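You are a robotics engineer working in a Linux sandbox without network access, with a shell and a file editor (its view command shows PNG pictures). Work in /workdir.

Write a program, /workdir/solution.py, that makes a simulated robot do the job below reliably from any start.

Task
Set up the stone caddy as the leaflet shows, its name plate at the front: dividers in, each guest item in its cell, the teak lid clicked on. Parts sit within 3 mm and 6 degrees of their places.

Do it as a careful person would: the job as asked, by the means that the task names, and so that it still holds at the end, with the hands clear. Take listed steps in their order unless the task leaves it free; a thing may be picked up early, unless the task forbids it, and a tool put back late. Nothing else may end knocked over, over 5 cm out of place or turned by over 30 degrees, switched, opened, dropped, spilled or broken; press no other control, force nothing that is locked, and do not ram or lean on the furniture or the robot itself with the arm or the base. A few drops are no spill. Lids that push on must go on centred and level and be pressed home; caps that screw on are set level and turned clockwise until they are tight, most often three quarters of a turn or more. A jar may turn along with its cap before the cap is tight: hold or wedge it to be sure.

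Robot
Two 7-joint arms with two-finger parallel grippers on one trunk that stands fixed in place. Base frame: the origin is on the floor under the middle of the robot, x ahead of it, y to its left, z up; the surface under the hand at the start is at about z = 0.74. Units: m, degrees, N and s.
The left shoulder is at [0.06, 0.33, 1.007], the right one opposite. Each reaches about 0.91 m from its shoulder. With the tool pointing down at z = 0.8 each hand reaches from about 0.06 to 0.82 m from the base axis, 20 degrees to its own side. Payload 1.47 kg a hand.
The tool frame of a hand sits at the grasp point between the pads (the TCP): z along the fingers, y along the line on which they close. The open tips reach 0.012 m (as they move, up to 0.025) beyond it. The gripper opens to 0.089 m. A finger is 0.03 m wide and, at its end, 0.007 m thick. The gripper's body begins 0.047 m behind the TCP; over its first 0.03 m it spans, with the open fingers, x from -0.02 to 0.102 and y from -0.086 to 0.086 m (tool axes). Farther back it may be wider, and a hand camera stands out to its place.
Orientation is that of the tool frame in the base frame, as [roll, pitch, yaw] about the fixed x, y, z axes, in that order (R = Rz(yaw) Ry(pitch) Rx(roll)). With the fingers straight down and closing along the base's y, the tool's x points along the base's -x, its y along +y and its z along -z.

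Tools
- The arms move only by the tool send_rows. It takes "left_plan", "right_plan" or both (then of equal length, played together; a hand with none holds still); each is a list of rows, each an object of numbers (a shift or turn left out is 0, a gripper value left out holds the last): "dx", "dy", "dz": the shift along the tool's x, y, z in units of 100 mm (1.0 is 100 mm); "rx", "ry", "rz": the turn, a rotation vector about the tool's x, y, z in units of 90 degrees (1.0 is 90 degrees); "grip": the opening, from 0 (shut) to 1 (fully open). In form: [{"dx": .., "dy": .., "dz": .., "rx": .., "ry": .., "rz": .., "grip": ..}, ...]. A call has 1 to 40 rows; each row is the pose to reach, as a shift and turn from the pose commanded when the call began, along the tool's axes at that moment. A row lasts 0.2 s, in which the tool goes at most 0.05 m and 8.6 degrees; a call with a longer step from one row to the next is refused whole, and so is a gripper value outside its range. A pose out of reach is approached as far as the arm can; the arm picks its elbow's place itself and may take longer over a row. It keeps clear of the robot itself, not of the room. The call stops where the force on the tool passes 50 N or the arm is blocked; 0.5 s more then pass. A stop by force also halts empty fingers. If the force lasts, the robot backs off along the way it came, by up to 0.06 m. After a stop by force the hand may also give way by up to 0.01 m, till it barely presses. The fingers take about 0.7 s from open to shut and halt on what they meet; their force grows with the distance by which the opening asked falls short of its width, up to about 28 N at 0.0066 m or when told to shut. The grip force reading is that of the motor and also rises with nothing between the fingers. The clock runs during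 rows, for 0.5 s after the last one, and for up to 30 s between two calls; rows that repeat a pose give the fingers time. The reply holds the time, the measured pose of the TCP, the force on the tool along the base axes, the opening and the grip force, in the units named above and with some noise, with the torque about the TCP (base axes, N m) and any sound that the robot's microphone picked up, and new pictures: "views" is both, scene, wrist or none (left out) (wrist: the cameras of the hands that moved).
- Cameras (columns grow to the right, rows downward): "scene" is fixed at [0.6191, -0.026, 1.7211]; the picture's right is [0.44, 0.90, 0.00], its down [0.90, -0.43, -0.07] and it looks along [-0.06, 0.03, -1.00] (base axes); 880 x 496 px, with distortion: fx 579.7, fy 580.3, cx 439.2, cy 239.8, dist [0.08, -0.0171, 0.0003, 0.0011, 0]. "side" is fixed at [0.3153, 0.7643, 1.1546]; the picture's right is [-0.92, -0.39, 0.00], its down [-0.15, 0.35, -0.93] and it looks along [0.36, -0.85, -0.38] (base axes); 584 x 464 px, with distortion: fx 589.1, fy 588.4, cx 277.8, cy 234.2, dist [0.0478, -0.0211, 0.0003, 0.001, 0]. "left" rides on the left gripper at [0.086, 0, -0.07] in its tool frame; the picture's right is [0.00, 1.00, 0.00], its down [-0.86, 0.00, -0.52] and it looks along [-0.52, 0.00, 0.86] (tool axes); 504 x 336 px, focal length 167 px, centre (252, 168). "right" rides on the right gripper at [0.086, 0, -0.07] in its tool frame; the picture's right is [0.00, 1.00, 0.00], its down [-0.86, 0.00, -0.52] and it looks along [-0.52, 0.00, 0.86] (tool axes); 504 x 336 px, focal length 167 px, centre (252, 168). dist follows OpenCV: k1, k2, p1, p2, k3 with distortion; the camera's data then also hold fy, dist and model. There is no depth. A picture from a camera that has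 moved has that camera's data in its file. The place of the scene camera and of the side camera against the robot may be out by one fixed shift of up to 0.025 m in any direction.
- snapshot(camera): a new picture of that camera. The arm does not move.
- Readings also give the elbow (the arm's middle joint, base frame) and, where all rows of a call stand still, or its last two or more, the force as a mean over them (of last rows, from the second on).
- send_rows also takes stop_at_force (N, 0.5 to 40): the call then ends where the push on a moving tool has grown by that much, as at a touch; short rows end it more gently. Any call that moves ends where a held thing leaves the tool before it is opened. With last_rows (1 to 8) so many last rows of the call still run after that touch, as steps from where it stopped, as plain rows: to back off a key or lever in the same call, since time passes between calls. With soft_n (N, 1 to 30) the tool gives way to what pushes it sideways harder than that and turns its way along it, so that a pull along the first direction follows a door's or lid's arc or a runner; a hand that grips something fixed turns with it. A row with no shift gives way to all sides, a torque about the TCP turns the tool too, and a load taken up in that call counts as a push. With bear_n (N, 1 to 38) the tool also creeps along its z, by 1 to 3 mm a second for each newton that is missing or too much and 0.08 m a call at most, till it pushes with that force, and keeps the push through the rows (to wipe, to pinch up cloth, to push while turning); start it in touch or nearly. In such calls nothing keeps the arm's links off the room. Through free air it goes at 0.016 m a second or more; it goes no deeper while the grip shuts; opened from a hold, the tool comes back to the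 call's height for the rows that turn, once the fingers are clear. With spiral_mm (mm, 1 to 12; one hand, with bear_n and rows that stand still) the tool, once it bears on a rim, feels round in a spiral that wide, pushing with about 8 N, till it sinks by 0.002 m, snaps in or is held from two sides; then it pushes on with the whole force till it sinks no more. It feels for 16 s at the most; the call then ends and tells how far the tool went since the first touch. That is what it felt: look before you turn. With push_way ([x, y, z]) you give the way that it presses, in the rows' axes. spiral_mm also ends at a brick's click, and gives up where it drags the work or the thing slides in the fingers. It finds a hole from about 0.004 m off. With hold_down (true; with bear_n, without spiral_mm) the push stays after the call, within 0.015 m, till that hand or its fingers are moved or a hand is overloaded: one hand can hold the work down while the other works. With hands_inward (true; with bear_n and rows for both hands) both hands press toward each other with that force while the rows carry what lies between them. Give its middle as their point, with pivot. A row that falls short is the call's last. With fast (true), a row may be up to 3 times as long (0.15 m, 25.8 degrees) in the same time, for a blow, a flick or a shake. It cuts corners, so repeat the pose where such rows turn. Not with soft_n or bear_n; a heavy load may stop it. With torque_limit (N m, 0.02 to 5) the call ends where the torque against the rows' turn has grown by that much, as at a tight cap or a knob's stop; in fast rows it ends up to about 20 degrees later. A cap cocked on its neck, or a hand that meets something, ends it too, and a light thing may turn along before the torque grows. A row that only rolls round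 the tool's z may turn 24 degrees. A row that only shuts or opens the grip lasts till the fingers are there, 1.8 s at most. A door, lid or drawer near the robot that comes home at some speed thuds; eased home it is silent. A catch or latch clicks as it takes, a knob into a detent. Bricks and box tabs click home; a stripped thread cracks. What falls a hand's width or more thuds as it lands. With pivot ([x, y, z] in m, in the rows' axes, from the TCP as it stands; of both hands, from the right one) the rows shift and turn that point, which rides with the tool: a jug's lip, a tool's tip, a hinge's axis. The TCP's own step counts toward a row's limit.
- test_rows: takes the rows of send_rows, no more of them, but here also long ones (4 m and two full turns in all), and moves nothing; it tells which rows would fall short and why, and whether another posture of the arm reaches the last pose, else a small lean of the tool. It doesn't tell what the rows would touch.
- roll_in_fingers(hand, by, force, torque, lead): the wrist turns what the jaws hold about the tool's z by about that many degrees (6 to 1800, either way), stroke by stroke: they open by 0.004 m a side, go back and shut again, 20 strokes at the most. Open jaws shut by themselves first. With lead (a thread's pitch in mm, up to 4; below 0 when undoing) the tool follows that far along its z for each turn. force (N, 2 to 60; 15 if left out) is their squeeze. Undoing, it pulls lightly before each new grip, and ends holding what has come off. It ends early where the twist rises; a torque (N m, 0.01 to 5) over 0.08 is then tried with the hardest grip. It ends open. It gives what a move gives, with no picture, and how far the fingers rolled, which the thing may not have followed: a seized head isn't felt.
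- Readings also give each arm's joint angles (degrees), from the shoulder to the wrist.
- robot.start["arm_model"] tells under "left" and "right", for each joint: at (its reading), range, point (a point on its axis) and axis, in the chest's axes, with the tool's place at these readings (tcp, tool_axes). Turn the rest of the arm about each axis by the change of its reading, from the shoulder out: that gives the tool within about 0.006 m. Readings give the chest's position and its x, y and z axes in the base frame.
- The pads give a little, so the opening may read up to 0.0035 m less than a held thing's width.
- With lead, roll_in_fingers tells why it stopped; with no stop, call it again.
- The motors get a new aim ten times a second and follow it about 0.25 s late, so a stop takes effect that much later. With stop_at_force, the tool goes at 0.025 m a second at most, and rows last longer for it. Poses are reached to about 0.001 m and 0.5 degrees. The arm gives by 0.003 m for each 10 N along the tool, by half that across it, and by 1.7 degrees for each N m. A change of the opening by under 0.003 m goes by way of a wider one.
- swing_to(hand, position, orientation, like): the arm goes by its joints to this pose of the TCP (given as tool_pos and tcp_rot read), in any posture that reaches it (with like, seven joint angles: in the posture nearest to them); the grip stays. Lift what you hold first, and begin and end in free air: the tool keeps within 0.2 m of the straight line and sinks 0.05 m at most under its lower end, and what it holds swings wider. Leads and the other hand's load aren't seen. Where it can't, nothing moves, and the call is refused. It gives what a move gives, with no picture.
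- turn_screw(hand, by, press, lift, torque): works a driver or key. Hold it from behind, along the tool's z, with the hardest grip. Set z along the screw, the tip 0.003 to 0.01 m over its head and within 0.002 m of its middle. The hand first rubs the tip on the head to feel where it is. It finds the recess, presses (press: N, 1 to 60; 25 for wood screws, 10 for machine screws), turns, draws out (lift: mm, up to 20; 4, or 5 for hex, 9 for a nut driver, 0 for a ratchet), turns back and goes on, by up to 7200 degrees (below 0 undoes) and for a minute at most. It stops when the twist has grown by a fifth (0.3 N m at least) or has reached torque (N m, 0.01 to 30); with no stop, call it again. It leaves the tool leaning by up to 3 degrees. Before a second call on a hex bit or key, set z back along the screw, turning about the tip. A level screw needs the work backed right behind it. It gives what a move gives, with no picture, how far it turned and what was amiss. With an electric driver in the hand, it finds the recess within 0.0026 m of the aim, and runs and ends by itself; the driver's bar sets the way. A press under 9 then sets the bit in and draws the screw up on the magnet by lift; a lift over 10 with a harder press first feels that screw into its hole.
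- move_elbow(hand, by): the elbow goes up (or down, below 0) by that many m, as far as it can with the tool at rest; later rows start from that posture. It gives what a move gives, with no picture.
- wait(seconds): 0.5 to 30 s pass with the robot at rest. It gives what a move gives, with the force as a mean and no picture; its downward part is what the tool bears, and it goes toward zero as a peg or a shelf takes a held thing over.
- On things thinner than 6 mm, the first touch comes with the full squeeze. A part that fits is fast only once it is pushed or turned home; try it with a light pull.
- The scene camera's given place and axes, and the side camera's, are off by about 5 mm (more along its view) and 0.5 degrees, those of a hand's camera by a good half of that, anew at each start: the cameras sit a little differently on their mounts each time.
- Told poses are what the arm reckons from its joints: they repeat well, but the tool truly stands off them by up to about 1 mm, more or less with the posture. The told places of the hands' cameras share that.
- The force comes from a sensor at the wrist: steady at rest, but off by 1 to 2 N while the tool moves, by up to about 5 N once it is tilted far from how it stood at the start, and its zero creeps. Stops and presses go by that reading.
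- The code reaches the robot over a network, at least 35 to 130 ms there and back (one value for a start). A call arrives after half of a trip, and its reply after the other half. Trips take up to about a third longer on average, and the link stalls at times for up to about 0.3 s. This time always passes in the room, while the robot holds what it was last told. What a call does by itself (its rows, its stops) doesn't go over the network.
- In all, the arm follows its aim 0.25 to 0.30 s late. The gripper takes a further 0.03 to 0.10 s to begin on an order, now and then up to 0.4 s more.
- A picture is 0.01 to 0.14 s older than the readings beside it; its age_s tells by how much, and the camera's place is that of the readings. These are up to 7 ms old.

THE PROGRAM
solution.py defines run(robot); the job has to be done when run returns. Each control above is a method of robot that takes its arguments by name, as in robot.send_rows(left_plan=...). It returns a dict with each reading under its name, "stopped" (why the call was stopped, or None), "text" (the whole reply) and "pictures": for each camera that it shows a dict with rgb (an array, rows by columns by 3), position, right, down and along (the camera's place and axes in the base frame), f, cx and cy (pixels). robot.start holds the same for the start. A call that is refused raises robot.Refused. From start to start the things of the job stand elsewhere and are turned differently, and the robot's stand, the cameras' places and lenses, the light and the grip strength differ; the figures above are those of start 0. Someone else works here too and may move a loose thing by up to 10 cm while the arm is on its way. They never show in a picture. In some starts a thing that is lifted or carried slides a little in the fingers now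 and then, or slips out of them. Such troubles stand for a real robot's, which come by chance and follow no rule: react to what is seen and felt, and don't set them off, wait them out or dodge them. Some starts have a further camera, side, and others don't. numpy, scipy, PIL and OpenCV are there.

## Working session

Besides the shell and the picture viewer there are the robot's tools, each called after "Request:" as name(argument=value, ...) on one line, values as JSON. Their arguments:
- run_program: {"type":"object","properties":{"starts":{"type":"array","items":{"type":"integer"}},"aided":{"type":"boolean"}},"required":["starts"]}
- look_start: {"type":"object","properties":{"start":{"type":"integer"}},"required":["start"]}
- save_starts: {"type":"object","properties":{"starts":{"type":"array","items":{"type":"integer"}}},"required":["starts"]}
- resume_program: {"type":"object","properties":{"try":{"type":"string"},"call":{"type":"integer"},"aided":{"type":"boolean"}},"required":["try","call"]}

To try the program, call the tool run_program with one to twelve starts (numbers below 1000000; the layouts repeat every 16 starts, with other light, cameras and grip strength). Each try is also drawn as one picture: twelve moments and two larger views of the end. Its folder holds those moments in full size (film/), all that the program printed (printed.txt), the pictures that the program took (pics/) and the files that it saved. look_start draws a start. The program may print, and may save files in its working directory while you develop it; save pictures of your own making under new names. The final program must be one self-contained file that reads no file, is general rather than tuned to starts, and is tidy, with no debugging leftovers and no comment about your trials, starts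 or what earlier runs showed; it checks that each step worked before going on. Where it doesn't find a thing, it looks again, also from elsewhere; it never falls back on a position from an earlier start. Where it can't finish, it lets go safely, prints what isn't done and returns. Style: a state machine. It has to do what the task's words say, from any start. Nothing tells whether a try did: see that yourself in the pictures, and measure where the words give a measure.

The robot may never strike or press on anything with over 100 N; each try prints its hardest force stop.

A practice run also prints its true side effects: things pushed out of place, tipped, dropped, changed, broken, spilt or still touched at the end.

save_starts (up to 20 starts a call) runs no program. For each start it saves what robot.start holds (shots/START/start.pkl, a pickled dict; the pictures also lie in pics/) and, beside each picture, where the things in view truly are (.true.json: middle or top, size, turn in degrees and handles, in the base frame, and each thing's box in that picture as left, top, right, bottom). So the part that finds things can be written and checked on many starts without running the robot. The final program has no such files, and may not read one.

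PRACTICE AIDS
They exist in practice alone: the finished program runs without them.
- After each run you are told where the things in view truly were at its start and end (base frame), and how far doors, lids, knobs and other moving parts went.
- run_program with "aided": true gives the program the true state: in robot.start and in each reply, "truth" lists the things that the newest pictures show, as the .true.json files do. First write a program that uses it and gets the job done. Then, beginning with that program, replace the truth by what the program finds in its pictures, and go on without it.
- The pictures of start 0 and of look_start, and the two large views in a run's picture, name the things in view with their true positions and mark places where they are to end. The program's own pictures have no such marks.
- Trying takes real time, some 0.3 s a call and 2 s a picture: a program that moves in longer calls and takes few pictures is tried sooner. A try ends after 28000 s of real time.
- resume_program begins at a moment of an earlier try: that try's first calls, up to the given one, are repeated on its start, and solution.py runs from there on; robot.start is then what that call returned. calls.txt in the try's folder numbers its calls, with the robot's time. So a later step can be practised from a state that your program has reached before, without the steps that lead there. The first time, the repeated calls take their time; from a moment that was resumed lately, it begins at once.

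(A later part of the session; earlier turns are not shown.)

```bash
cd /workdir; cat src/f_world.py src/g_arms.py
```

```text
# ---------------------------------------------------------------------------------------------
# What is known of the table
# ---------------------------------------------------------------------------------------------

class World:
    """The things, where they were last seen, and the bare table between them."""

    def __init__(self):
        self.fixes = {camera: np.zeros(6) for camera in ('scene', 'side', 'left', 'right')}
        self.leaflet, self.caddy, self.parts = make_leaflet(), make_caddy(), make_parts()
        self.jar, self.lid = self.parts[-2:]
        self.front_known = False
        self.room = np.zeros(GROUND.shape[:2], np.float32)

    def known(self, *but):
        return [thing for thing in [self.leaflet, self.caddy] + self.parts
                if thing.pose is not None and thing not in but]

    def loose(self):
        return [part for part in self.parts if not part.placed]

    def place_of(self, part):
        """The pose that the part is to have."""
        return (self.jar if part is self.lid else self.caddy).pose @ part.home

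    def hiders(self, *but):
        """All that may hide an edge from a camera, the rails of the dividers' stand included."""
        rails = Shape(Block((-0.036, 0.036), (-0.007, 0.007), (0, STAND_TOP - STAND_FLOOR)))
        return ([(thing.shape, thing.pose) for thing in self.known(*but)]
                + [(rails, part.pose) for part in self.loose()
                   if part.pose is not None and part.rest == 'racked'])

    def hidden(self, points, eye, *but):
        """Which of the points are hidden from the eye by something."""
        hidden = np.zeros(len(points), bool)
        for shape, pose in self.hiders(*but):
            starts = apply(inverse(pose), points)
            hidden |= shape.crosses(starts, apply(inverse(pose), eye) - starts, 0.005)
        return hidden

    def move_caddy(self, pose):
        """Gives the caddy a new pose; what is in it goes along."""
        for part in self.parts:
            if part.placed:
                part.pose = pose @ inverse(self.caddy.pose) @ part.pose
        self.caddy.pose = pose

    def others(self, thing):
        """What else is known; the parts in the caddy count as the caddy."""
        inside = [part for part in self.parts if part.placed and thing is self.caddy]
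        return self.known(thing, *inside)

    def gone(self, view, thing, least):
        """Whether the view shows that the thing has left its place."""
        merit = Search(view, thing, self.others(thing)).merit(thing.pose)
        log('merit', view.camera, thing.name, merit)
        return merit is not None and merit < least

    def find(self, view, thing):
        """Seeks the thing all over the table; tells whether it was found."""
        best, found = 0.85, None
        hiders = [(other.shape, other.pose) for other in self.others(thing)]
        for merit, pose, rest in Search(view, thing, self.others(thing)).anywhere():
            mistaken = {rest, thing.rest} == {'racked', 'upright'}      # they look alike from afar
            if merit > 0.5 and not mistaken and not self.over_caddy(thing, pose):
                estimate = measure([view], thing, pose, rest, hiders)
                score = merit + 0.5 * estimate.share + 0.1 * (rest == thing.rest)
                log('find', view.camera, thing.name, rest, merit, estimate.share, estimate.pose[:3, 3] * 1000)
                if score > best:
                    best, found = score, (estimate.pose, rest)
        if found and thing is self.caddy and self.front_known:
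            flipped = abs(wrap(yaw_of(found[0]) - yaw_of(thing.pose))) > 90
            self.move_caddy(found[0] @ turn('z', 180 * flipped))
        elif found:
            thing.pose, thing.rest = found
            if thing.rest == 'fallen':
                thing.fell_near = thing.middle
        return found is not None

    def over_caddy(self, thing, pose):
        if thing is self.caddy or self.caddy.pose is None:
            return False
        middle = apply(inverse(self.caddy.pose) @ pose, thing.shape.middle)
        return np.all(np.abs(middle[:2]) < CADDY_HALF)

    def likely_spot(self, view, part):
        """Where to look for a fallen part: where its colour shows near the place of its fall."""
        if part.pose is not None:
            return part.middle
        chart = seen_from_above(view, Search(view, part, self.known(part)).own, TABLE + RIM)
        away = np.linalg.norm(GROUND - part.fell_near[:2], axis=-1)
        chart = cv2.blur(chart, (11, 11)) * np.exp(-(away / 0.15) ** 2)
        cell = np.unravel_index(chart.argmax(), chart.shape)
        log('spot', chart[cell], GROUND[cell] * 1000, part.fell_near * 1000)
        return np.r_[GROUND[cell] if chart[cell] > 0.08 else part.fell_near[:2], TABLE + 0.075]

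    def locate(self, views, part, spot):
        """Finds out how the part lies near the spot, be it on the table or on something else;
        tells whether it was found."""
        space = coloured_space([Search(view, part, self.known(part)) for view in views], spot)
        if len(space) < 10:
            return False
        middle, found = np.median(space, axis=0), []
        searches = [Search(view, part, self.known(part), middle[2] - 0.03) for view in views]
        for pose, rest in first_guesses(searches, middle):
            pose = climb(searches, pose, rest)
            for start in (pose, part.turned_over(pose))[:1 if rest in ('upright', 'racked') else 2]:
                estimate = measure(views, part, start, rest, self.hiders(part), (6, 4, 3, 2, 1.5))
                found.append((max(overlap(searches, estimate.pose), 0), estimate, rest))
        most = max(covered for covered, _, _ in found) + 1
        scores = [covered / most + estimate.share + 0.15 * (rest != 'astray')
                  for covered, estimate, rest in found]
        for i in np.argsort(scores)[::-1][:6]: log('locate', part.name, found[i][2], found[i][0] / most, found[i][1].share, found[i][1].sought, apply(found[i][1].pose, part.shape.middle) * 1000, 'z', found[i][1].pose[:3, 2])
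        _, estimate, rest = found[int(np.argmax(scores))]
        if estimate.share < 0.35:
            return False
        part.pose, part.rest = right_way_up(views, part, estimate.pose), rest
        return True

    def survey(self, view):
        """Forgets the loose parts that have left their places, and seeks all that is missing."""
        if self.leaflet.pose is None:
            merit, pose = find_leaflet(view, self.leaflet)
            if merit < 0.5:
                raise Setback('the leaflet is not to be seen')
            self.leaflet.pose = measure([view], self.leaflet, pose, 'upright', [], (4, 3, 2)).pose
        for part in self.loose():
            if part.pose is not None and self.gone(view, part, 0.5):
                part.pose = None
        if self.caddy.pose is None or self.gone(view, self.caddy, 0.7):
            self.find(view, self.caddy)
        for part in self.loose():
            if part.pose is None and not part.held:
                self.find(view, part)
        self.chart_room(view)

    def align_scene(self, view):
        """Corrects the fixed camera's place by the caddy, which has been measured from close by."""
        seen = climb([Search(view, self.caddy, [])], self.caddy.pose, self.caddy.rest)
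        place = self.fixes[view.camera][:3] + view.told[:3, :3].T @ (self.caddy.pose - seen)[:3, 3]
        if length(place) > 0.04:
            raise Setback('the caddy has been moved')
        self.fixes[view.camera][:3] = place
        caddy = Estimate(self.caddy.shape, self.caddy.colours, self.caddy.pose, np.zeros(6))
        fit([(view, [caddy])], self.hiders(self.caddy), camera_spread=(0.02, 0.02, 0.015, 0.5, 0.5, 0.5))
        log('aligned', self.fixes[view.camera][:3] * 1000, caddy.share)
        for thing in [self.leaflet] + self.loose():
            if thing.rest != 'astray':
                thing.pose = None
        self.survey(view)

    def plate_shows(self, view, side):
        """Whether the brass plate is seen on the caddy's long wall toward side."""
        y = CADDY_HALF[1] * np.sign(self.caddy.pose[:3, 1] @ side)
        points = apply(self.caddy.pose, [(x, y, z) for x in np.linspace(-0.022, 0.022, 12)
                                         for z in np.linspace(0.008, 0.032, 13)])
        pixels = view.project(points)
        free = view.open_to(pixels) & ~self.hidden(points, view.pose[:3, 3], self.caddy)
        brass = view.sample(view.masks['yellow'], pixels[None])[0]
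        log('plate', free.mean(), brass[free].mean())
        return free.mean() > 0.3 and brass[free].mean() > 0.04

    def measure_caddy(self, views, calibrate):
        """Measures the caddy from close by; with calibrate, also how the camera is mounted."""
        caddy = self.caddy
        start = climb([Search(views[0], caddy, self.others(caddy))], caddy.pose, caddy.rest)
        estimate = Estimate(caddy.shape, caddy.colours, start, (0.02, 0.02, 0, 0, 0, 3))
        fit([(view, [estimate]) for view in views], self.hiders(caddy), (8, 6, 4, 3, 2, 1.5, 1.5),
            (0.004,) * 3 + (0.5,) * 3 if calibrate else None)
        log('caddy', calibrate, (estimate.pose - caddy.pose)[:2, 3] * 1000, estimate.matched, estimate.sought, estimate.change[6], self.fixes[views[0].camera][:3] * 1000, np.degrees(self.fixes[views[0].camera][3:]))
        if estimate.share < 0.4:
            if calibrate:
                self.fixes[views[0].camera][:] = 0
            raise Setback('the caddy is not where it was')
        self.move_caddy(estimate.pose)

    def refine(self, views, part):
        """Measures a loose part from close by. The last of the views must show it there, and its
        neighbours where they were."""
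        search = Search(views[-1], part, self.known(part))
        rough = len(views) == 1 and part.rest != 'astray'
        pose = climb([search], part.pose, part.rest) if rough else part.pose
        estimate = measure(views, part, pose, part.rest, self.hiders(part), (6, 4, 3, 2, 1.5))
        merit = search.merit(estimate.pose) or 0
        log('refine', part.name, 'merit', merit, 'share', estimate.share, estimate.sought, 'climb', (pose - part.pose)[:2, 3] * 1000, 'moved', (estimate.pose - part.pose)[:2, 3] * 1000, wrap(yaw_of(estimate.pose) - yaw_of(part.pose)), 'at', estimate.pose[:2, 3] * 1000)
        if merit < 0.3 or estimate.share < 0.5:
            part.pose = None
            raise Setback('the %s is not where it was' % part.name)
        part.pose = estimate.pose
        for other in self.loose():
            if (other is not part and other.pose is not None and not other.is_divider
                    and length(other.middle - part.middle) < 0.25 and self.gone(views[-1], other, 0.1)):
                other.pose = None
                raise Setback('the %s has been moved' % other.name)

    def measure_hold(self, view, hand):
        """Measures how the held part sits in the fingers. It may have sunk there, and a divider
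        may have pitched."""
        part, down = hand.held, -view.tool[2, :3]
        spread = (0.0004, 0.0003, 0.003, 0.2, 4 * part.is_divider, 0.2)
        estimates = [Estimate(part.shape, part.colours, shift(*down * sunk) @ hand.hold, spread,
                              shift(z=tip_reach(hand.gap) - 0.006), in_hand=True)
                     for sunk in (0.001, 0.005, 0.009)[:1 if part.is_divider else 3]]
        for estimate in estimates:
            fit([(view, [estimate])], self.hiders())
        best = max(estimates, key=lambda estimate: estimate.share)
        log('hold', part.name, (best.pose - hand.hold)[:3, 3] * 1000, np.degrees(best.change[3:6]), best.matched, best.sought)
        if abs(np.degrees(best.change[4])) > 1.2:
            hand.hold = best.pose
        elif not part.is_divider:
            hand.hold = shift(*down * max(down @ (best.pose - hand.hold)[:3, 3], 0)) @ hand.hold

    def track(self, views, thing, pose, spread, hiders=()):
        """Fits a thing that should be much at this pose."""
        estimate = Estimate(thing.shape, thing.colours, pose, spread)
        fit([(view, [estimate]) for view in views], self.hiders(thing) + list(hiders))
        log('track', thing.name, estimate.change[:3] * 1000, np.degrees(estimate.change[3:6]), estimate.matched, estimate.sought)
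        return estimate

    def sight_in(self, view, hand):
        """Measures the held part and what it goes into in one picture."""
        self.measure_hold(view, hand)
        held = [(hand.held.shape, hand.pose @ hand.hold)]
        caddy = self.track([view], self.caddy, self.caddy.pose, (5e-4, 5e-4, 0, 0, 0, 0.3), held)
        if caddy.share < 0.5:
            self.find(view, self.caddy)
            raise Setback('the caddy is not where it was')
        self.move_caddy(caddy.pose)
        if hand.held is self.lid:
            jar = self.track([view], self.jar, self.jar.pose, (5e-4, 5e-4, 0, 0, 0, 0), held)
            self.jar.pose = jar.pose

    def sits(self, views, part):
        """Whether the views show the part down at its place, and upright; if so, notes that."""
        place, spin = self.place_of(part), 3 * bool(part.period)
        free = self.track(views, part, place, (0.001, 0.001, 0.004, 3, 3, spin))
        if free.share < 0.4 or free.matched < 20 or free.change[2] > 0.0035 or lean_of(free.pose) > 5:
            return False
        if not part.is_divider:
            place = self.track(views, part, place, (0.001, 0.001, 0, 0, 0, spin)).pose
        part.pose, part.rest, part.fell_near = place, 'upright', None
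        return True

    def missing(self, view):
        """The items that should show in the caddy by their colours, and don't."""
        return [part for part in self.parts if not part.is_divider and part is not self.jar
                and (Search(view, part, []).merit(part.pose) or 0) < 0.25]

    def chart_room(self, view):
        """Maps how far each spot is from anything but bare table and the known things."""
        bare = view.masks['table'] & ~view.masks['dark']
        for thing in self.known(self.leaflet):
            if thing.rest != 'racked':
                mask, window = view.silhouette(thing.shape, thing.pose, 5)
                bare[window] |= mask
        bare = cv2.morphologyEx(bare.astype(np.uint8), cv2.MORPH_CLOSE, disc(2))
        chart = seen_from_above(view, bare, TABLE + STAND_TOP / 2) > 0.5
        self.room = cv2.distanceTransform(chart.astype(np.uint8), cv2.DIST_L2, 5) * CELL

    def room_at(self, points):
        cells = np.round((points[..., :2] - GROUND[0, 0]) / CELL).astype(int)
        cells = np.clip(cells, 0, np.array(self.room.shape) - 1)
        return self.room[cells[..., 0], cells[..., 1]]

    def clearance(self, points, *but):
        """How near the points come to a thing, or to low clutter; 0.03 at the most."""
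        points = points.reshape(-1, 3)
        least = 0.03
        low = points[points[:, 2] < TABLE + STAND_TOP + least]
        if len(low):
            above = np.maximum(low[:, 2] - TABLE - STAND_TOP, 0)
            least = min(least, np.hypot(self.room_at(low), above).min())
        for thing in self.known(*but):
            corners = apply(thing.pose, thing.shape.corners)
            near = np.all((points > corners.min(0) - least) & (points < corners.max(0) + least), 1)
            if near.any():
                local = apply(inverse(thing.pose), points[near])
                least = min(least, thing.shape.distance(local).min())
        return least


# ---------------------------------------------------------------------------------------------
# The arms
# ---------------------------------------------------------------------------------------------

MOST_STRETCH, MOST_ROLL = 0.641, 160


def pointing_down(x, y, z, yaw):
    """The tool's pose with the fingers straight down and the camera on the bearing yaw."""
    return standing(x, y, z, yaw) @ DOWN


def between(start, end, stride, swing=8.0):
    """Poses along the straight way to end, at most stride and swing apart."""
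    step = untwist(inverse(start) @ end)
    count = int(np.ceil(max(length(step[:3]) / stride, np.degrees(length(step[3:])) / swing, 0.5)))
    return [start @ twist(step * i / count) for i in range(1, count + 1)]


class Hand:
    """One arm, moved by the poses of its tool."""

    def __init__(self, robot, name, side):
        self.robot, self.name, self.side = robot, name, side
        self.shoulder = np.array([0.06, 0.33 * side, 1.007])
        self.sounds = ''                    # what was heard in its moves since the last pick
        self.read(robot.start)
        self.aim = self.pose
        self.held = self.hold = None        # the part in the fingers, and its pose in the tool
        self.parked = self.calibrated = False

    def read(self, reply):
        self.reply = reply
        self.sounds += reply.get('heard', '')
        self.pose = shift(*reply[self.name + '_tool_pos'])
        angles = reply[self.name + '_tcp_rot']
        self.pose[:3, :3] = Rotation.from_euler('xyz', angles, degrees=True).as_matrix()
        self.gap = reply[self.name + '_finger_gap']
        force = reply.get(self.name + '_mean force', reply[self.name + '_force'])
        self.load = np.array([force, reply[self.name + '_wrist_torque']], float)

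    def stretch(self, pose):
        """How far the arm has to span from the shoulder to the wrist."""
        span = pose[:3, 3] - 0.247 * pose[:3, 2] - self.shoulder
        along = span @ pose[:3, 2]
        return np.hypot(along, length(span - along * pose[:3, 2]) - 0.076)

    def azimuth(self, pose):
        return bearing(pose[:3, 3] - self.shoulder)

    def roll(self, pose):
        """The turn of the last joint: 0 with the camera away from the shoulder."""
        yaw = np.degrees(np.arctan2(pose[1, 0] + pose[0, 1], pose[0, 0] - pose[1, 1]))
        return wrap(yaw - self.azimuth(pose))

    def wound(self):
        """The present roll, on the side to which the last joint is truly turned."""
        joint = self.reply[self.name + '_joint angles'][6] * self.side
        return joint + wrap(self.roll(self.aim) - joint)

    def reaches(self, pose):
        return (self.stretch(pose) < MOST_STRETCH + 1e-4 and abs(self.roll(pose)) < MOST_ROLL
                and length((pose[:3, 3] - 0.247 * pose[:3, 2] - self.shoulder)[:2]) > 0.2)

    def drawn_in(self, pose):
        """The pose, brought toward the shoulder as far as the arm's length asks."""
        while self.stretch(pose) > MOST_STRETCH:
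            pose = shift(*unit((self.shoulder - pose[:3, 3])[:2]) * 0.002) @ pose
        return pose

    def send(self, poses, opening=None, **options):
        """Runs rows through the poses; tells whether they ran to their end."""
        self.parked = False
        for first in range(0, len(poses), 20):
            rows = []
            for pose in poses[first:first + 20]:
                step = untwist(inverse(self.aim) @ pose) * np.repeat((10, 2 / np.pi), 3)
                rows.append(dict(zip(('dx', 'dy', 'dz', 'rx', 'ry', 'rz'), step.tolist())))
                if opening is not None:
                    rows[-1]['grip'] = float(min(opening / FULL_GAP, 1))
            self.read(self.robot.send_rows(**{self.name + '_plan': rows}, **options))
            self.aim = pose
            short = length((self.pose - pose)[:3, 3]) > 0.006 and 'of reach' in self.reply['text']
            if short or self.reply['stopped']:
                self.aim = self.pose
                return False
        return True

    def follow(self, poses, stride=0.04, opening=None, rest=0):
        """Goes through the poses in free air, and rests for so many rows at the last."""
        way = [step for start, end in zip([self.aim] + poses, poses)
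               for step in between(start, end, stride)]
        if not self.send(way + way[-1:] * rest, opening):
            why = self.reply['stopped'] or 'out of reach'
            raise Setback('the %s hand was stopped: %s' % (self.name, why))

    def feel(self, goal, force, stride=0.004):
        """Goes straight toward the goal; tells whether it touched something before."""
        start = self.aim
        if self.send(between(start, goal, stride), stop_at_force=force):
            return False
        way = unit((goal - start)[:3, 3])
        self.aim = shift(*way * (way @ (self.pose - goal)[:3, 3])) @ goal
        return True

    def grip(self, opening):
        self.send([self.aim], opening)

    def settle(self, goal):
        """Comes down onto the goal closely. The arm doesn't follow very small steps, so each
        correction goes by way of a pose above, turned a little."""
        for _ in range(5):
            self.follow([goal @ shift(z=-0.005) @ turn('z', 3)] * 2 + [goal], rest=3)
            miss = untwist(inverse(goal) @ self.pose)
            if length(miss[:2]) < 0.0004 and np.degrees(np.abs(miss[3:])).max() < 0.25:
                break
            self.aim = goal @ twist(0.6 * miss)

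    def look(self, fixes):
        self.send([self.aim] * 2, views='wrist')
        return View(self.name, self.reply['pictures'][self.name], fixes, self.pose, self.gap)

    def park(self):
        """Swings in beside the trunk, clear of the cameras' sight, with the elbow up."""
        if not self.parked:
            place = [0.27, 0.41 * self.side, 1.0]
            azimuth = bearing(place - self.shoulder)
            self.read(self.robot.swing_to(
                hand=self.name, position=place, orientation=[180.0, 0.0, 90.0 * self.side],
                like=[-azimuth * self.side, 0, 0, 110, 0, 60, 90 - abs(azimuth)]))
            self.aim, self.parked = self.pose, True
```

```bash
cd /workdir; cat src/h_planning.py
```

```text
# ---------------------------------------------------------------------------------------------
# Planning
# ---------------------------------------------------------------------------------------------

FRONT_YAW = -90.0       # the caddy's yaw with its name plate toward the robot
PLAY = 0.003            # how far each finger opens to let go of something
FORK = 0.014            # the gap between the finger tips for dragging something


def swept(poses, points):
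    return np.array([apply(pose, points) for pose in poses])


def plan_route(world, hand, goal, opening):
    """A way up, over and down to the goal, as low as the things between allow. A long way passes
    above all loose parts, since one may have been moved into it."""
    start, skin = hand.aim, gripper_points(max(opening or 0, hand.gap))
    if hand.held:
        skin = np.vstack([skin, apply(hand.hold, hand.held.shape.skin)])

    def clearance(poses):
        steps = poses[:1] + [step for a, b in zip(poses, poses[1:]) for step in between(a, b, 0.01, 4)]
        return world.clearance(swept(steps, skin))

    turned = hand.roll(goal) - hand.wound() + wrap(hand.azimuth(goal) - hand.azimuth(start))
    tilted = untwist(inverse(start) @ turn('z', -turned) @ goal) * (0, 0, 0, 1, 1, 1)
    span = goal[:3, 3] - start[:3, 3]
    count = int(max(length(span[:2]) / 0.03, np.hypot(turned, np.degrees(length(tilted))) / 7.5)) + 1
    at_ends = min(clearance([start]), clearance([goal]), 0.008) - 0.003
    lowest = max(start[2, 3], goal[2, 3])
    floor = TABLE + 0.02
    if length(span[:2]) > 0.05:
        floor = TABLE + max([0.012] + [part.top for part in world.loose() if not part.held]) + 0.008
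    for inward, height in itertools.product((0, 0.06, 0.12), np.arange(lowest, lowest + 0.25, 0.01)):
        over = []
        for s in np.linspace(0, 1, count + 1):
            pose = turn('z', turned * s) @ start @ twist(tilted * s)
            pose[:3, 3] = start[:3, 3] + span * s
            pose[:2, 3] += unit((hand.shoulder - pose[:3, 3])[:2]) * inward * np.sin(np.pi * s)
            pose[2, 3] = height
            over.append(pose)
        up, down = between(start, over[0], 0.02), between(over[-1], goal, 0.02)
        up, over, down = ([hand.drawn_in(pose) for pose in leg] for leg in (up, over, down))
        if (swept(over, skin)[..., 2].min() > floor and clearance(over) > 0.014
                and clearance([start] + up) > at_ends and clearance(over[-1:] + down) > at_ends):
            return up + over + over[-1:] + down
    raise Setback('there is no free way for the %s hand' % hand.name)


def plan_hold(world, hand, part, pose, grasp, play, least=0.001, taste=lambda tool: 0.0):
    """The best turn for the hand to hold the part at this pose, the fingers open by play.

    Returns its score and the part's pose, spun to suit; the score is None if nothing suits.
    """
    best = None, None
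    skin = gripper_points(grasp.width + 2 * play)
    for spun in (pose @ spin for spin in part.spins()):
        tool = spun @ grasp.pose
        way = [tool, tool @ shift(z=-0.015), tool @ shift(z=-0.03), shift(z=0.015) @ tool]
        if abs(tool[2, 1]) > 0.72 or tool[2, 2] > -0.6 or not all(map(hand.reaches, way)):
            continue
        points = swept(way, skin)
        clearance = world.clearance(points, part)
        if clearance > least and points[..., 2].min() > TABLE + 0.001:
            score = (100 * min(clearance, 0.008) + taste(tool) - (hand.roll(tool) / 360) ** 2
                     - 5 * max(hand.stretch(tool) - 0.56, 0) - 3 * abs(tool[2, 1]))
            if best[0] is None or score > best[0]:
                best = score, spun
    return best


def plan_pick(world, hands, part, pose, grasps):
    """The best hand and grasp for taking the part at this pose, with the pose spun to suit and
    the fingers' play; None if there are none. Only where there is no other way may the fingers
    brush something."""
    for plays, least in (((0.012, 0.006), 0.001), ((0.002,), -0.002)):
        options = []
        for hand, grasp, play in itertools.product(hands, grasps, plays):
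            score, spun = plan_hold(world, hand, part, pose, grasp, play, least)
            if score is not None:
                tool = spun @ grasp.pose
                score += (10 * grasp.stands + 40 * play - lean_of(tool @ DOWN) / 60
                          - 0.3 * hand.stretch(tool))
                options.append((score, hand, grasp, spun, play))
        if options:
            return max(options, key=lambda option: option[0])[1:]
    return None


def hemming(world, hands, part):
    """The loose item that keeps the hands from taking the part, if there is one."""
    near = [other for other in world.loose() if other.pose is not None and not other.is_divider
            and length(other.middle - part.middle) < 0.15 and other is not part]
    poses = {other: other.pose for other in near}
    try:
        for other in sorted(near, key=lambda other: length(other.middle - part.middle)):
            other.pose = None
            if plan_pick(world, hands, part, part.pose, part.grasps):
                return other
        return None
    finally:
        for other, pose in poses.items():
            other.pose = pose


def plan_drag(world, hands, part):
    """How to drag the part into free room, with both finger tips resting on its top: the hand,
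    its pose there and the stroke."""
    skin, fingers = apply(part.pose, part.shape.skin), gripper_points(FORK)
    column = part.middle + np.arange(0, 0.07, 0.001)[:, None] * (0, 0, 1)
    top = column[part.shape.distance(apply(inverse(part.pose), column)) < 0][-1]
    axis = max((part.pose[:2, :3] * (part.shape.high - part.shape.low)).T, key=length)
    options = []
    for hand, flip, lean in itertools.product(hands, (0, 180), (0, 30, -30)):
        tool = (pointing_down(*top, bearing(axis) + flip) @ shift(0.014 * np.sign(lean))
                @ turn('y', -lean) @ shift(-0.014 * np.sign(lean), 0, -tip_reach(FORK)))
        for heading, lead in itertools.product(range(0, 360, 30), (0, 0.25)):
            stroke = apply(turn('z', bearing(axis) + heading), (0.04, 0, 0))
            way = [shift(*stroke * (lead + s) + (0, 0, z)) @ tool
                   for s, z in ((0, 0), (0, 0.03), (0.5, 0), (1, 0))]
            if all(map(hand.reaches, way)) and world.clearance(swept(way, fingers), part) > 0.001:
                room = sum(world.clearance(skin + stroke * s, part) for s in (0.25, 0.5, 1))
                strain = abs(lean) / 3000 + lead / 10 + 0.2 * max(hand.stretch(way[-1]), 0.55)
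                options.append((room - strain, hand, way[0], stroke))
    if not options:
        raise Setback('no hand can get at the %s' % part.name)
    return max(options, key=lambda option: option[0])[1:]


def plan_insertion(world, hand, part):
    """How to spin the held part at its place so that the fingers have most room, and the camera
    looks from outside. Fingers may brush the cartons, which are loose in their cells."""
    def outward(tool):
        return 6 * length((apply(tool, CAMERA_MOUNT) - world.caddy.middle)[:2])

    score, spun = plan_hold(world, hand, part, world.place_of(part), part.head, PLAY, -0.004, outward)
    if score is None:
        raise Setback('the hand has no room at the place of the %s' % part.name)
    return inverse(world.place_of(part)) @ spun


def serving(hands, caddy, spare=0.0):
    """The hands that reach every cell of a caddy that stands at this pose, with length to spare."""
    cells = apply(caddy, [(x, y, 0) for x in (-PITCH, PITCH) for y in (-PITCH / 2, PITCH / 2)])
    return [hand for hand in hands
            if all(hand.stretch(pointing_down(x, y, 0.96, 0)) < 0.635 - spare for x, y, _ in cells)]


def distance_to_way(way, points):
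    """How near the caddy comes to each point of the table as it passes through these poses."""
    local = swept([inverse(pose) for pose in way], points)
    return np.linalg.norm(np.maximum(np.abs(local[..., :2]) - CADDY_HALF, 0), axis=-1).min(0)


def slide_ways(start, x, y):
    """Ways to bring the caddy to a spot, front first: turning as it goes, or at one place."""
    span, turned = np.array([x, y]) - start[:2, 3], wrap(FRONT_YAW - yaw_of(start))
    moves = np.linspace(0, 1, int(length(span) / 0.015) + 2)
    turns = np.linspace(0, 1, int(abs(turned) / 6) + 2)
    stages = [[(s, s) for s in max(moves, turns, key=len)]]
    for at in (0, 0.5, 1):
        stages.append([(s, 0) for s in moves if s < at] + [(at, t) for t in turns]
                      + [(s, 1) for s in moves if s > at])
    return [[standing(*(start[:2, 3] + span * s), TABLE, yaw_of(start) + turned * t) for s, t in stage]
            for stage in stages]


def plan_slide(world, hands):
    """Where to slide the caddy so that the least has to be shifted: its way (empty if it may
    stay) and the parts that stand in that way."""
    start, loose = world.caddy.pose, [part for part in world.loose() if part.pose is not None]
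    middles = np.array([part.middle for part in loose]).reshape(-1, 3)
    sizes = np.array([np.linalg.norm((apply(part.pose, part.shape.corners) - part.middle)[:, :2],
                                     axis=1).max() for part in loose])
    fixed = np.array([part.is_divider for part in loose], bool)
    near = {hand: np.array([hand.stretch(pointing_down(x, y, 0.81, 0)) < MOST_STRETCH
                            for x, y, _ in middles], bool) for hand in hands}
    outline = world.caddy.shape.skin[world.caddy.shape.skin[:, 2] == 0]
    least_room = min(0.015, world.room_at(apply(start, outline)).min() - 0.003)

    ways = [[]] if abs(wrap(yaw_of(start) - FRONT_YAW)) < 3 else []
    for x, y in itertools.product(np.arange(0.48, 0.71, 0.02), np.arange(-0.12, 0.21, 0.02)):
        ways += slide_ways(start, x, y)
    best = np.inf, None, None
    for way in ways:
        end = way[-1] if way else start
        servers = serving(hands, end, 0.012 if way else 0)
        far = ~np.any([near[hand] for hand in servers], axis=0)
        if not servers or (far & fixed).any():
            continue
        blocking, cost = np.zeros(len(loose), bool), 0.8 * (len(servers) < len(hands))
        if way:
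            room = world.room_at(swept(way, outline)).min(1)
            if room.min() < max(least_room, 0.001) or room[-1] < 0.025:
                continue
            blocking = ~fixed & (distance_to_way(way, middles) < sizes + 0.016)
            cost += 0.5 + 2 * length((end - start)[:2, 3]) + 2 * abs(end[0, 3] - 0.56)
        cost += (far | blocking).sum()
        if cost < best[0]:
            best = cost, way, [part for part, blocks in zip(loose, blocking) if blocks]
    if best[1] is None:
        raise Setback('the caddy cannot be brought within reach')
    return best[1:]


def plan_wall_grip(world, hands, way):
    """The hand, and its pose on the caddy, that can slide it farthest along the way; and how far."""
    best, skin = (0, 0, None, None), gripper_points(0.036)
    height = FLOOR + 0.010 + tip_reach(WALL)
    walls = [(side, 0) for side in range(4)] + list(itertools.product((0, 2), (-PITCH, PITCH)))
    for hand, (side, along), flip in itertools.product(hands, walls, (0, 180)):
        place = turn('z', 90 * side) @ shift(along, CADDY_HALF[1 - side % 2] - WALL / 2, height)
        grip = place @ turn('z', flip) @ DOWN
        tools = [pose @ grip for pose in way]
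        count = 0
        while (count < len(way) and hand.reaches(shift(z=0.04) @ tools[count])
               and abs(hand.roll(tools[count]) - hand.roll(tools[max(count - 1, 0)])) < 90
               and world.clearance(apply(tools[count], skin), world.caddy) > 0.002):
            count += 1
        if count > 1:
            ease = -max(map(hand.stretch, tools[:count])) - 0.05 * (side % 2) - 3 * abs(along)
            best = max(best, (count, ease, hand, grip), key=lambda option: option[:2])
    if best[2] is None:
        raise Setback('no hand can take hold of the caddy')
    return best[2], best[3], best[0]


def plan_spot(world, hand, part, grasp, servers, way):
    """A free spot, off the caddy's way, where this hand can stand the part for a serving hand;
    or, if its grasp doesn't allow that, lay it down so that it can be stood from there."""
    lie = part.rests['upright' if grasp.stands else 'fallen'][0]
    takers = servers if grasp.stands else [hand]
    next_grasps = [part.head] if grasp.stands else [other for other in part.grasps if other.stands]
    needed = 0.03 + np.linalg.norm(apply(lie, part.shape.corners)[:, :2], axis=1).max()
    spots = GROUND[::5, ::5].reshape(-1, 2)
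    spots = np.c_[spots, np.full(len(spots), TABLE + 0.007)]
    spots = spots[(spots[:, 0] > 0.36) & (np.abs(spots[:, 1]) < 0.42)]
    space = np.min([distance_to_way(way + [world.caddy.pose], spots), world.room_at(spots)]
                   + [thing.shape.distance(apply(inverse(thing.pose), spots))
                      - 0.07 * (thing.rest in ('fallen', 'astray')) for thing in world.known(part)],
                   axis=0)
    cost = np.linalg.norm(spots - hand.pose[:3, 3], axis=1) - 5 * np.minimum(space, needed + 0.025)
    for x, y, _ in spots[space > needed][np.argsort(cost[space > needed])]:
        if all(taker.stretch(pointing_down(x, y, 0.9, 0)) > 0.6 for taker in takers):
            continue
        for askew in (0, 45, -45, 90, -90):
            pose = standing(x, y, TABLE, bearing(hand.shoulder - (x, y, 0)) + 90 + askew) @ lie
            _, spun = plan_hold(world, hand, part, pose, grasp, 0.008, 0.004)
            if spun is not None and plan_pick(world, takers, part, spun, next_grasps):
                return spun
    raise Setback('there is no free spot for the %s' % part.name)


def plan_meeting(giver, taker):
    """The giver's pose at which a divider can pass between the two hands, each leaning in from
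    its own side; and the taker's grasp."""
    options = []
    for yaw, lean, spin in itertools.product(range(0, 360, 15), (-45, 45), (0, 180)):
        pose = standing(0.52, 0, 0.94, yaw) @ turn('x', lean)
        grasp = Grasp((-PITCH / 2, 0, 0.021), 0.005, way=DOWN @ turn('z', spin))
        giving, taking = pose @ inverse(giver.hold), pose @ grasp.pose
        if giving[2, 2] < -0.45 and giving[1, 2] * giver.side < -0.45:
            strain = max(abs(giver.roll(giving)), abs(taker.roll(taking))) + abs(wrap(yaw, 180))
            options.append((strain, giving, grasp))
    return min(options, key=lambda option: option[0])[1:]
```

```bash
cd /workdir; cat src/i_job.py
```

```text
# ---------------------------------------------------------------------------------------------
# The job
# ---------------------------------------------------------------------------------------------

class Job:
    """The state machine. Each state is a method that returns the next state, or raises a
    Setback, which leads to the state recover."""

    MOST_ATTEMPTS = 30      # picks and setbacks, for any one part

    def __init__(self, robot):
        self.robot, self.world = robot, World()
        self.hands = [Hand(robot, 'left', 1), Hand(robot, 'right', -1)]
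        self.scene = None                   # the newest view of the fixed camera
        self.hand, self.part, self.grasp = self.hands[0], None, None
        self.errand = None                  # the state for which the held part was taken
        self.way = []                       # the poses through which the caddy is to slide
        self.caddy_set = None               # where the caddy was found fit to be filled
        self.attempts = collections.Counter()

    def run(self):
        state = self.survey
        while state:
            try:
                state = state()
            except (Setback, self.robot.Refused) as setback:
                print('Setback:', setback)
                self.attempts[self.part] += 1
                state = self.recover
            if state and self.attempts[self.part] > self.MOST_ATTEMPTS:
                state = self.give_up

    # The states that see and decide

    def survey(self):
        """With the arms out of the way, sees where everything is."""
        for hand in self.hands:
            self.withdraw(hand)
        self.scene = self.snapshot('scene')
        self.world.survey(self.scene)
        if self.world.caddy.pose is None:
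            return self.search
        return self.choose if self.world.front_known else self.read_plate

    def search(self):
        """Looks from elsewhere for what the fixed camera doesn't show. A part that isn't on the
        table may lie on the caddy."""
        world = self.world
        thing = world.caddy if world.caddy.pose is None else self.part
        for view in self.other_views():
            if world.find(view, thing):
                return self.choose if world.front_known else self.read_plate
        if thing is self.part and thing.fell_near is None:
            thing.lose(world.caddy.middle)
        raise Setback('the %s is not to be seen' % thing.name)

    def read_plate(self):
        """Looks at the caddy's long sides from close by, to learn which has the name plate.
        If it shows on neither, the caddy is turned, so that its far side can be seen better."""
        world, caddy = self.world, self.world.caddy
        hand = self.nearest(caddy.middle)
        near_side = caddy.pose[:3, 1] * -np.sign(caddy.pose[0, 1])
        view = self.view_from(hand, caddy.middle + (0, 0, 0.13), bearing(near_side) + 45)
        world.measure_caddy([view], not world.fixes[hand.name].any())
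        world.align_scene(self.scene)
        front = -near_side
        for side, askew in ((near_side, 0), (-near_side, 0), (near_side, 40), (near_side, -40)):
            place = caddy.middle + apply(turn('z', askew), side * 0.07) + (0, 0, 0.11)
            if world.plate_shows(self.view_from(hand, place, bearing(side) + askew), side):
                front, world.front_known = side, True
                break
        caddy.pose = caddy.pose @ turn('z', 180 * (caddy.pose[:3, 1] @ front > 0))
        return self.survey if world.front_known else self.choose

    def choose(self):
        """Decides what is to be done next, and by which hand."""
        state = self.next_step()
        needs_camera = state in (self.examine, self.pick_to_shift, self.pick_to_insert)
        return self.calibrate if needs_camera and not self.hand.calibrated else state

    def calibrate(self):
        """Views the caddy from all round, to learn how the hand's camera sits on its mount."""
        world, hand, caddy = self.world, self.hand, self.world.caddy
        yaws = sorted((yaw_of(caddy.pose) + 45 + 90 * i for i in range(4)),
                      key=lambda yaw: hand.roll(pointing_down(*caddy.middle, yaw)))
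        views = [self.view_from(hand, caddy.middle + (0, 0, 0.085), yaw) for yaw in yaws]
        world.measure_caddy(views, True)
        if not any(hand.calibrated for hand in self.hands):
            world.align_scene(self.scene)
        hand.calibrated = True
        return self.choose

    def examine(self):
        """Looks from three sides at a part that has fallen, to learn how it lies."""
        world, hand, part = self.world, self.hand, self.part
        spot = world.likely_spot(self.scene, part)
        ahead = bearing(spot - hand.shoulder) + 20 * (self.attempts[part] % 3 - 1)
        views = [self.view_from(hand, spot + (0, 0, 0.09), ahead + yaw) for yaw in (-110, 0, 110)]
        part.pose = None
        if part is world.loose()[0] and not self.way and world.sits(views, part):
            return self.press if part is world.lid else self.tick_off
        if not world.locate(views, part, spot):
            self.attempts[part] += 1
            return self.search
        part.fell_near = None
        return self.choose

    # The states that handle things

    def slide(self):
        """Takes the caddy by a wall, and slides it over the table."""
        world, caddy, way, start = self.world, self.world.caddy, self.way, self.way[0]
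        self.attempts[None] += 1
        while len(way) > 1:
            hand, grip, count = plan_wall_grip(world, self.hands, way)
            self.travel(hand, hand.drawn_in(shift(z=0.07) @ caddy.pose @ grip), 0.036)
            world.measure_caddy([hand.look(world.fixes)], not world.fixes[hand.name].any())
            if length((caddy.pose - way[0])[:3, 3]) > 0.012:
                raise Setback('the caddy is not where it was')
            hand.follow([shift(z=0.03) @ caddy.pose @ grip], 0.02)
            if hand.feel(caddy.pose @ grip, 6, 0.005):
                raise Setback('the fingers met something beside the wall of the caddy')
            hand.grip(0)
            try:
                if abs(hand.gap - WALL) < 0.004:
                    hand.follow([pose @ grip for pose in way[1:count]], 0.015, rest=2)
                if abs(hand.gap - WALL) > 0.004:
                    raise Setback('the fingers lost the wall of the caddy')
                moved = hand.pose @ inverse(grip)
                world.move_caddy(standing(*moved[:2, 3], TABLE, yaw_of(moved)))
            finally:
                hand.grip(0.03)
                hand.follow([hand.drawn_in(shift(z=0.05) @ hand.aim)])
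            way = way[count - 1:]
        self.way, self.caddy_set = [], caddy.middle
        if length((way[0] - start)[:2, 3]) > 0.05:
            for hand in self.hands:
                hand.calibrated = False
        return self.survey

    def pick_to_shift(self):
        """Takes a part that is in the way, out of a serving hand's reach, or fallen."""
        self.attempts[self.part] += 1
        self.errand = self.set_down
        self.take(self.part.grasps)
        if self.part.is_divider and not self.grasp.stands:
            self.errand = self.hand_over
        return self.errand

    def drag(self):
        """Draws a part that the fingers can't get round away from what it lies against."""
        part = self.part
        self.attempts[part] += 1
        hand, tool, stroke = plan_drag(self.world, self.hands, part)
        part.fell_near = part.middle
        self.travel(hand, shift(z=0.025) @ tool, FORK)
        if hand.feel(shift(z=-0.008) @ tool, 4, 0.002):
            hand.feel(shift(*stroke - (0, 0, 0.001)) @ hand.aim, 10)
            log('dragged', part.name, stroke * 1000, (hand.pose - tool)[:3, 3] * 1000, hand.load[0])
            part.lose(part.middle + stroke)
        hand.follow([hand.drawn_in(shift(z=0.04) @ hand.aim)], 0.01)
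        return self.survey

    def hand_over(self):
        """Passes a divider that was picked up flat to the other hand, which can stand it."""
        world, giver, part = self.world, self.hand, self.part
        taker = self.hands[self.hands.index(giver) - 1]
        meeting, grasp = plan_meeting(giver, taker)
        self.travel(giver, meeting)
        tool = giver.pose @ giver.hold @ grasp.pose
        taker.follow(plan_route(world, taker, tool @ shift(z=-0.08), 0.035), opening=0.035)
        taker.follow([tool @ shift(z=-0.03)], 0.02)
        if not taker.feel(tool, 4):
            taker.grip(grasp.shut)
        log('taker', taker.gap * 1000, taker.load[0])
        if not grasp.holds(taker.gap):
            taker.grip(0.035)
            taker.follow([tool @ shift(z=-0.08)], 0.02)
            raise Setback('the %s hand missed the %s' % (taker.name, part.name))
        self.let_go(0.008, 0.08)
        self.now_holds(taker, grasp, inverse(grasp.pose))
        self.errand = self.set_down
        return self.errand

    def set_down(self):
        """Puts the held part on a free spot of the table, upright if the grasp allows."""
        world, hand, part = self.world, self.hand, self.part
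        servers = serving(self.hands, self.way[-1] if self.way else world.caddy.pose)
        spot = plan_spot(world, hand, part, self.grasp, servers, self.way)
        tool = spot @ inverse(hand.hold)
        self.travel(hand, shift(z=0.016) @ tool)
        hand.feel(shift(z=-0.006) @ tool, 3, 0.002)
        self.let_go(0.008)
        part.pose, part.rest = spot, 'upright' if self.grasp.stands else 'fallen'
        return self.survey

    def pick_to_insert(self):
        self.attempts[self.part] += 1
        self.errand = self.insert
        self.take([self.part.head])
        return self.errand

    def insert(self):
        """Brings the held part over its place, sights it in, and lowers it till it sits."""
        world, hand, part = self.world, self.hand, self.part
        spin = plan_insertion(world, hand, part)
        above = shift(z=part.entry + 0.014) @ world.place_of(part) @ spin @ inverse(hand.hold)
        while not part.is_divider and world.hidden([(above @ hand.hold)[:3, 3]],
                                                   apply(above, CAMERA_MOUNT))[0]:
            above = shift(z=0.005) @ above
        self.travel(hand, hand.drawn_in(above))
        world.sight_in(hand.look(world.fixes), hand)
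        seat = world.place_of(part) @ spin @ inverse(hand.hold)
        hand.settle(shift(z=part.entry + 0.008) @ seat)
        if not self.lower(seat):
            hand.follow([shift(z=part.entry + 0.014) @ seat], 0.01)
            raise Setback('the %s does not go home' % part.name)
        self.let_go(0.0013 if part is world.lid else PLAY)
        return self.check

    def check(self):
        """Looks whether the part, let go, sits at its place."""
        world, hand, part = self.world, self.hand, self.part
        hand.follow([hand.drawn_in(shift(z=0.02) @ hand.aim)])
        if not world.sits([hand.look(world.fixes)], part):
            part.lose(part.middle)
            raise Setback('the %s does not sit at its place' % part.name)
        return self.press if part is world.lid else self.tick_off

    def press(self):
        """Presses on the lid with the finger tips, harder and harder, till it has snapped home and
        bears a firm push."""
        hand, lid = self.hand, self.part
        top = pointing_down(*apply(lid.pose, (0, 0, lid.top + tip_reach(0))), yaw_of(hand.aim))
        self.travel(hand, shift(z=0.012) @ top, 0)
        if hand.feel(shift(z=-0.004) @ top, 2.5, 0.0015):
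            touch = hand.aim
            for depth in np.arange(0.002, 0.02, 0.002):
                if depth > 0.011 and self.snapped() or not hand.send([shift(z=-depth) @ touch] * 2):
                    break
                log('press', depth * 1000, (hand.pose - top)[:3, 3] * 1000, hand.load[0])
        hand.follow([shift(z=0.02) @ top], 0.01)
        if not self.snapped():
            lid.lose(lid.middle)
            raise Setback('the lid does not click')
        return self.tick_off

    def tick_off(self):
        self.part.placed = True
        return self.survey

    def recover(self):
        """Goes on after a setback: with the part if it is still held, else from a new survey.
        A part that will not go in is put down now and then, to be taken afresh."""
        hand, part = self.hand, self.hand.held
        if part:
            hand.grip(self.grasp.shut)
            if self.grasp.holds(hand.gap):
                if self.errand == self.insert and self.attempts[part] % 4 == 0:
                    self.errand = self.set_down
                return self.errand
            hand.held = None
            part.lose(hand.pose[:3, 3])
        return self.survey

    def finish(self):
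        """With the hands away, makes sure that the items all show in their cells."""
        for self.part in self.world.missing(self.scene):
            self.part.lose(self.part.middle)
            raise Setback('the %s is not in its cell' % self.part.name)
        print('The caddy is set up.')

    def give_up(self):
        """Puts down what is held, draws the hands back, and tells what is left."""
        hand, self.part = self.hand, self.hand.held
        with contextlib.suppress(Setback, self.robot.Refused):
            if hand.held:
                self.set_down()
        with contextlib.suppress(Setback, self.robot.Refused):
            if hand.held:
                hand.feel(shift(z=TABLE - hand.aim[2, 3]) @ hand.aim, 3)
                self.let_go(0.008)
            for hand in self.hands:
                self.withdraw(hand)
        left = [part.name for part in self.world.loose()]
        print('Not done:', ', '.join(left or ['the name plate is not at the front']))

    # Decisions, moves and looks that the states are made of

    def next_step(self):
        """Fallen parts are looked at first; then the caddy is set, and the next part goes in."""
        world, caddy = self.world, self.world.caddy
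        for self.part in world.loose():
            if self.part.fell_near is not None:
                self.hand = self.nearest(self.part.fell_near)
                return self.examine
        self.part = None
        if (self.caddy_set is None or length(caddy.middle - self.caddy_set) > 0.02
                or abs(wrap(yaw_of(caddy.pose) - FRONT_YAW)) > 4
                or not serving(self.hands, caddy.pose)):
            self.way, blockers = plan_slide(world, self.hands)
            if blockers:
                return self.step_to_shift(blockers[0])
            if self.way:
                return self.slide
            self.caddy_set = caddy.middle
        if not world.loose():
            return self.finish
        self.part = part = world.loose()[0]
        if part.pose is None:
            return self.search
        plan = plan_pick(world, serving(self.hands, caddy.pose), part, part.pose, [part.head])
        if plan is None or part.rest == 'astray':
            return self.step_to_shift(part)
        self.hand = plan[0]
        return self.pick_to_insert

    def step_to_shift(self, part):
        """A part that no hand can take is freed of a neighbour, or else dragged out."""
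        self.part = part
        plan = plan_pick(self.world, self.hands, part, part.pose, part.grasps)
        if plan is None:
            other = hemming(self.world, self.hands, part)
            plan = other and plan_pick(self.world, self.hands, other, other.pose, other.grasps)
            if plan is None:
                return self.drag
            self.part = other
        self.hand = plan[0]
        return self.pick_to_shift

    def nearest(self, place):
        return min(self.hands, key=lambda hand: length(place - hand.shoulder))

    def snapped(self):
        return any('snap' in hand.sounds for hand in self.hands)

    def travel(self, hand, goal, opening=None):
        for other in self.hands:
            if other is not hand:
                self.withdraw(other)
        hand.follow(plan_route(self.world, hand, goal, opening), opening=opening, rest=1)

    def withdraw(self, hand):
        if not hand.parked:
            roll = hand.wound()
            if hand.pose[2, 3] < 0.95 or abs(roll) > 120:
                x, y, _ = hand.shoulder + unit((hand.pose[:3, 3] - hand.shoulder) * (1, 1, 0)) * 0.4
                goal = pointing_down(x, y, 1.0, hand.azimuth(hand.pose) + np.clip(roll, -110, 110))
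                hand.follow(plan_route(self.world, hand, goal, None))
            hand.park()

    def snapshot(self, camera):
        picture = self.robot.snapshot(camera=camera)['pictures'][camera]
        return View(camera, picture, self.world.fixes)

    def view_from(self, hand, place, yaw):
        """A picture from about this place, or from as much higher as keeps the hand clear."""
        x, y, z = place
        roll = np.clip(hand.roll(pointing_down(x, y, z, yaw)), 5 - MOST_ROLL, MOST_ROLL - 5)
        yaw, skin = bearing(np.array(place) - hand.shoulder) + roll, gripper_points(FULL_GAP)
        while self.world.clearance(apply(hand.drawn_in(pointing_down(x, y, z, yaw)), skin)) < 0.016:
            x, z = x - 0.004, z + 0.006
        self.travel(hand, hand.drawn_in(pointing_down(x, y, z, yaw)), FULL_GAP)
        return hand.look(self.world.fixes)

    def other_views(self):
        """Views of the table by each hand in turn, taken as they are asked for."""
        for hand, (x, y, yaw) in itertools.product(self.hands, ((0.6, 0.1, 90), (0.5, 0.25, -90))):
            yield self.view_from(hand, (x, y * hand.side, 0.98), yaw * hand.side)

    def take(self, grasps):
        """Looks at the part from one side and from close above, then takes it and lifts it."""
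        world, hand, part = self.world, self.hand, self.part

        def plan():
            found = plan_pick(world, [hand], part, part.pose, grasps)
            if found is None:
                raise Setback('the %s hand cannot take the %s' % (hand.name, part.name))
            return found[1:]

        grasp, part.pose, play = plan()
        tool, top = part.pose @ grasp.pose, apply(part.pose, part.shape.corners)[:, 2].max()
        roll = hand.roll(tool)
        yaw = hand.azimuth(tool) + roll - np.copysign(60, roll)
        views = [self.view_from(hand, (*part.middle[:2], top + 0.055), yaw)]
        world.refine(views, part)
        grasp, part.pose, play = plan()
        tool, opening = part.pose @ grasp.pose, grasp.width + 2 * play
        back = (top + 0.008 - apply(tool, (0, 0, tip_reach(grasp.width)))[2]) / -tool[2, 2]
        self.travel(hand, hand.drawn_in(tool @ shift(z=-back - 0.02)), opening)
        hand.follow([hand.drawn_in(tool @ shift(z=-back))], 0.02, rest=1)
        world.refine(views + [hand.look(world.fixes)], part)
        tool = part.pose @ grasp.pose
        hand.follow([hand.drawn_in(tool @ shift(z=-back))])
        if hand.feel(tool, 5, 0.005):
            hand.follow([hand.aim @ shift(z=-back)])
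            part.fell_near = part.middle
            raise Setback('the fingers met something beside the %s' % part.name)
        hand.follow([tool], rest=1)
        hold = inverse(grasp.pose)
        hold[[0, 2], 3] = (inverse(hand.pose) @ part.pose)[[0, 2], 3]
        hand.grip(grasp.shut)
        log('grip', part.name, hand.gap * 1000, hand.reply[hand.name + '_grip_force'], 'slant', grasp.slant, 'lean', lean_of(tool @ DOWN), 'play', play * 1000)
        if not grasp.holds(hand.gap):
            hand.grip(opening)
            hand.follow([hand.aim @ shift(z=-back)])
            raise Setback('the fingers missed the %s' % part.name)
        self.now_holds(hand, grasp, hold)
        hand.follow([shift(z=0.015) @ hand.aim], 0.005)

    def now_holds(self, hand, grasp, hold):
        self.hand, self.grasp = hand, grasp
        hand.held, hand.hold = self.part, hold
        self.part.pose, self.part.held = None, True
        for either in self.hands:
            either.sounds = ''

    def lower(self, seat):
        """Lowers the held part gently. Where it catches, edges away from the touch and goes on.
        Tells whether the tool came down to the seat."""
        hand, part = self.hand, self.part
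        free = hand.load
        for _ in range(8):
            hand.feel(shift(z=seat[2, 3] - 0.004 - hand.aim[2, 3]) @ hand.aim, 2.5, 0.0015)
            height = hand.pose[2, 3] - seat[2, 3]
            log('lower', part.name, 'at', untwist(inverse(seat) @ hand.pose)[:3] * 1000, np.degrees(untwist(inverse(seat) @ hand.pose)[3:]))
            if not self.grasp.holds(hand.gap):
                raise Setback('the %s has slipped out' % part.name)
            if height < 0.002:
                return True
            hand.follow([shift(z=-0.0012) @ hand.aim], rest=2)
            force, torque = (hand.load - free) @ hand.pose[:3, :3]
            log('   push', untwist(inverse(seat) @ hand.pose)[:3] * 1000, force, torque)
            if force[2] > -0.7:
                continue
            if height < min(0.012, part.entry / 2):
                return True
            step = np.clip(0.0004 * force[:2], -0.0006, 0.0006)
            if not part.is_divider:     # a high touch is on a divider, a low one on the rim
                outward = self.world.caddy.pose[:3, :2] @ np.sign(part.home[:2, 3])
                step += (0.0007 if height > 0.036 else -0.0007) * outward @ hand.pose[:3, :2]
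            elif abs(force[1]) < -0.7 * force[2]:       # the torque tells which end touches
                touch = -torque[1] / force[2] - hand.hold[0, 3]
                step[0] -= 0.0007 * np.sign(touch) * (abs(touch) > 0.025)
            hand.follow([shift(z=0.003) @ hand.aim @ shift(*step)], rest=2)
        return False

    def let_go(self, play, away=0.02):
        """Opens the fingers, and draws them back till they are so far away from the part."""
        hand, part = self.hand, self.hand.held
        part.pose, part.held, hand.held = hand.pose @ hand.hold, False, None
        depth = tip_reach(self.grasp.width) - apply(hand.hold, part.shape.corners)[:, 2].min()
        hand.grip(self.grasp.width + 2 * play)
        hand.follow([hand.drawn_in(hand.aim @ shift(z=-depth - away))], 0.01)


def run(robot):
    Job(robot).run()
```

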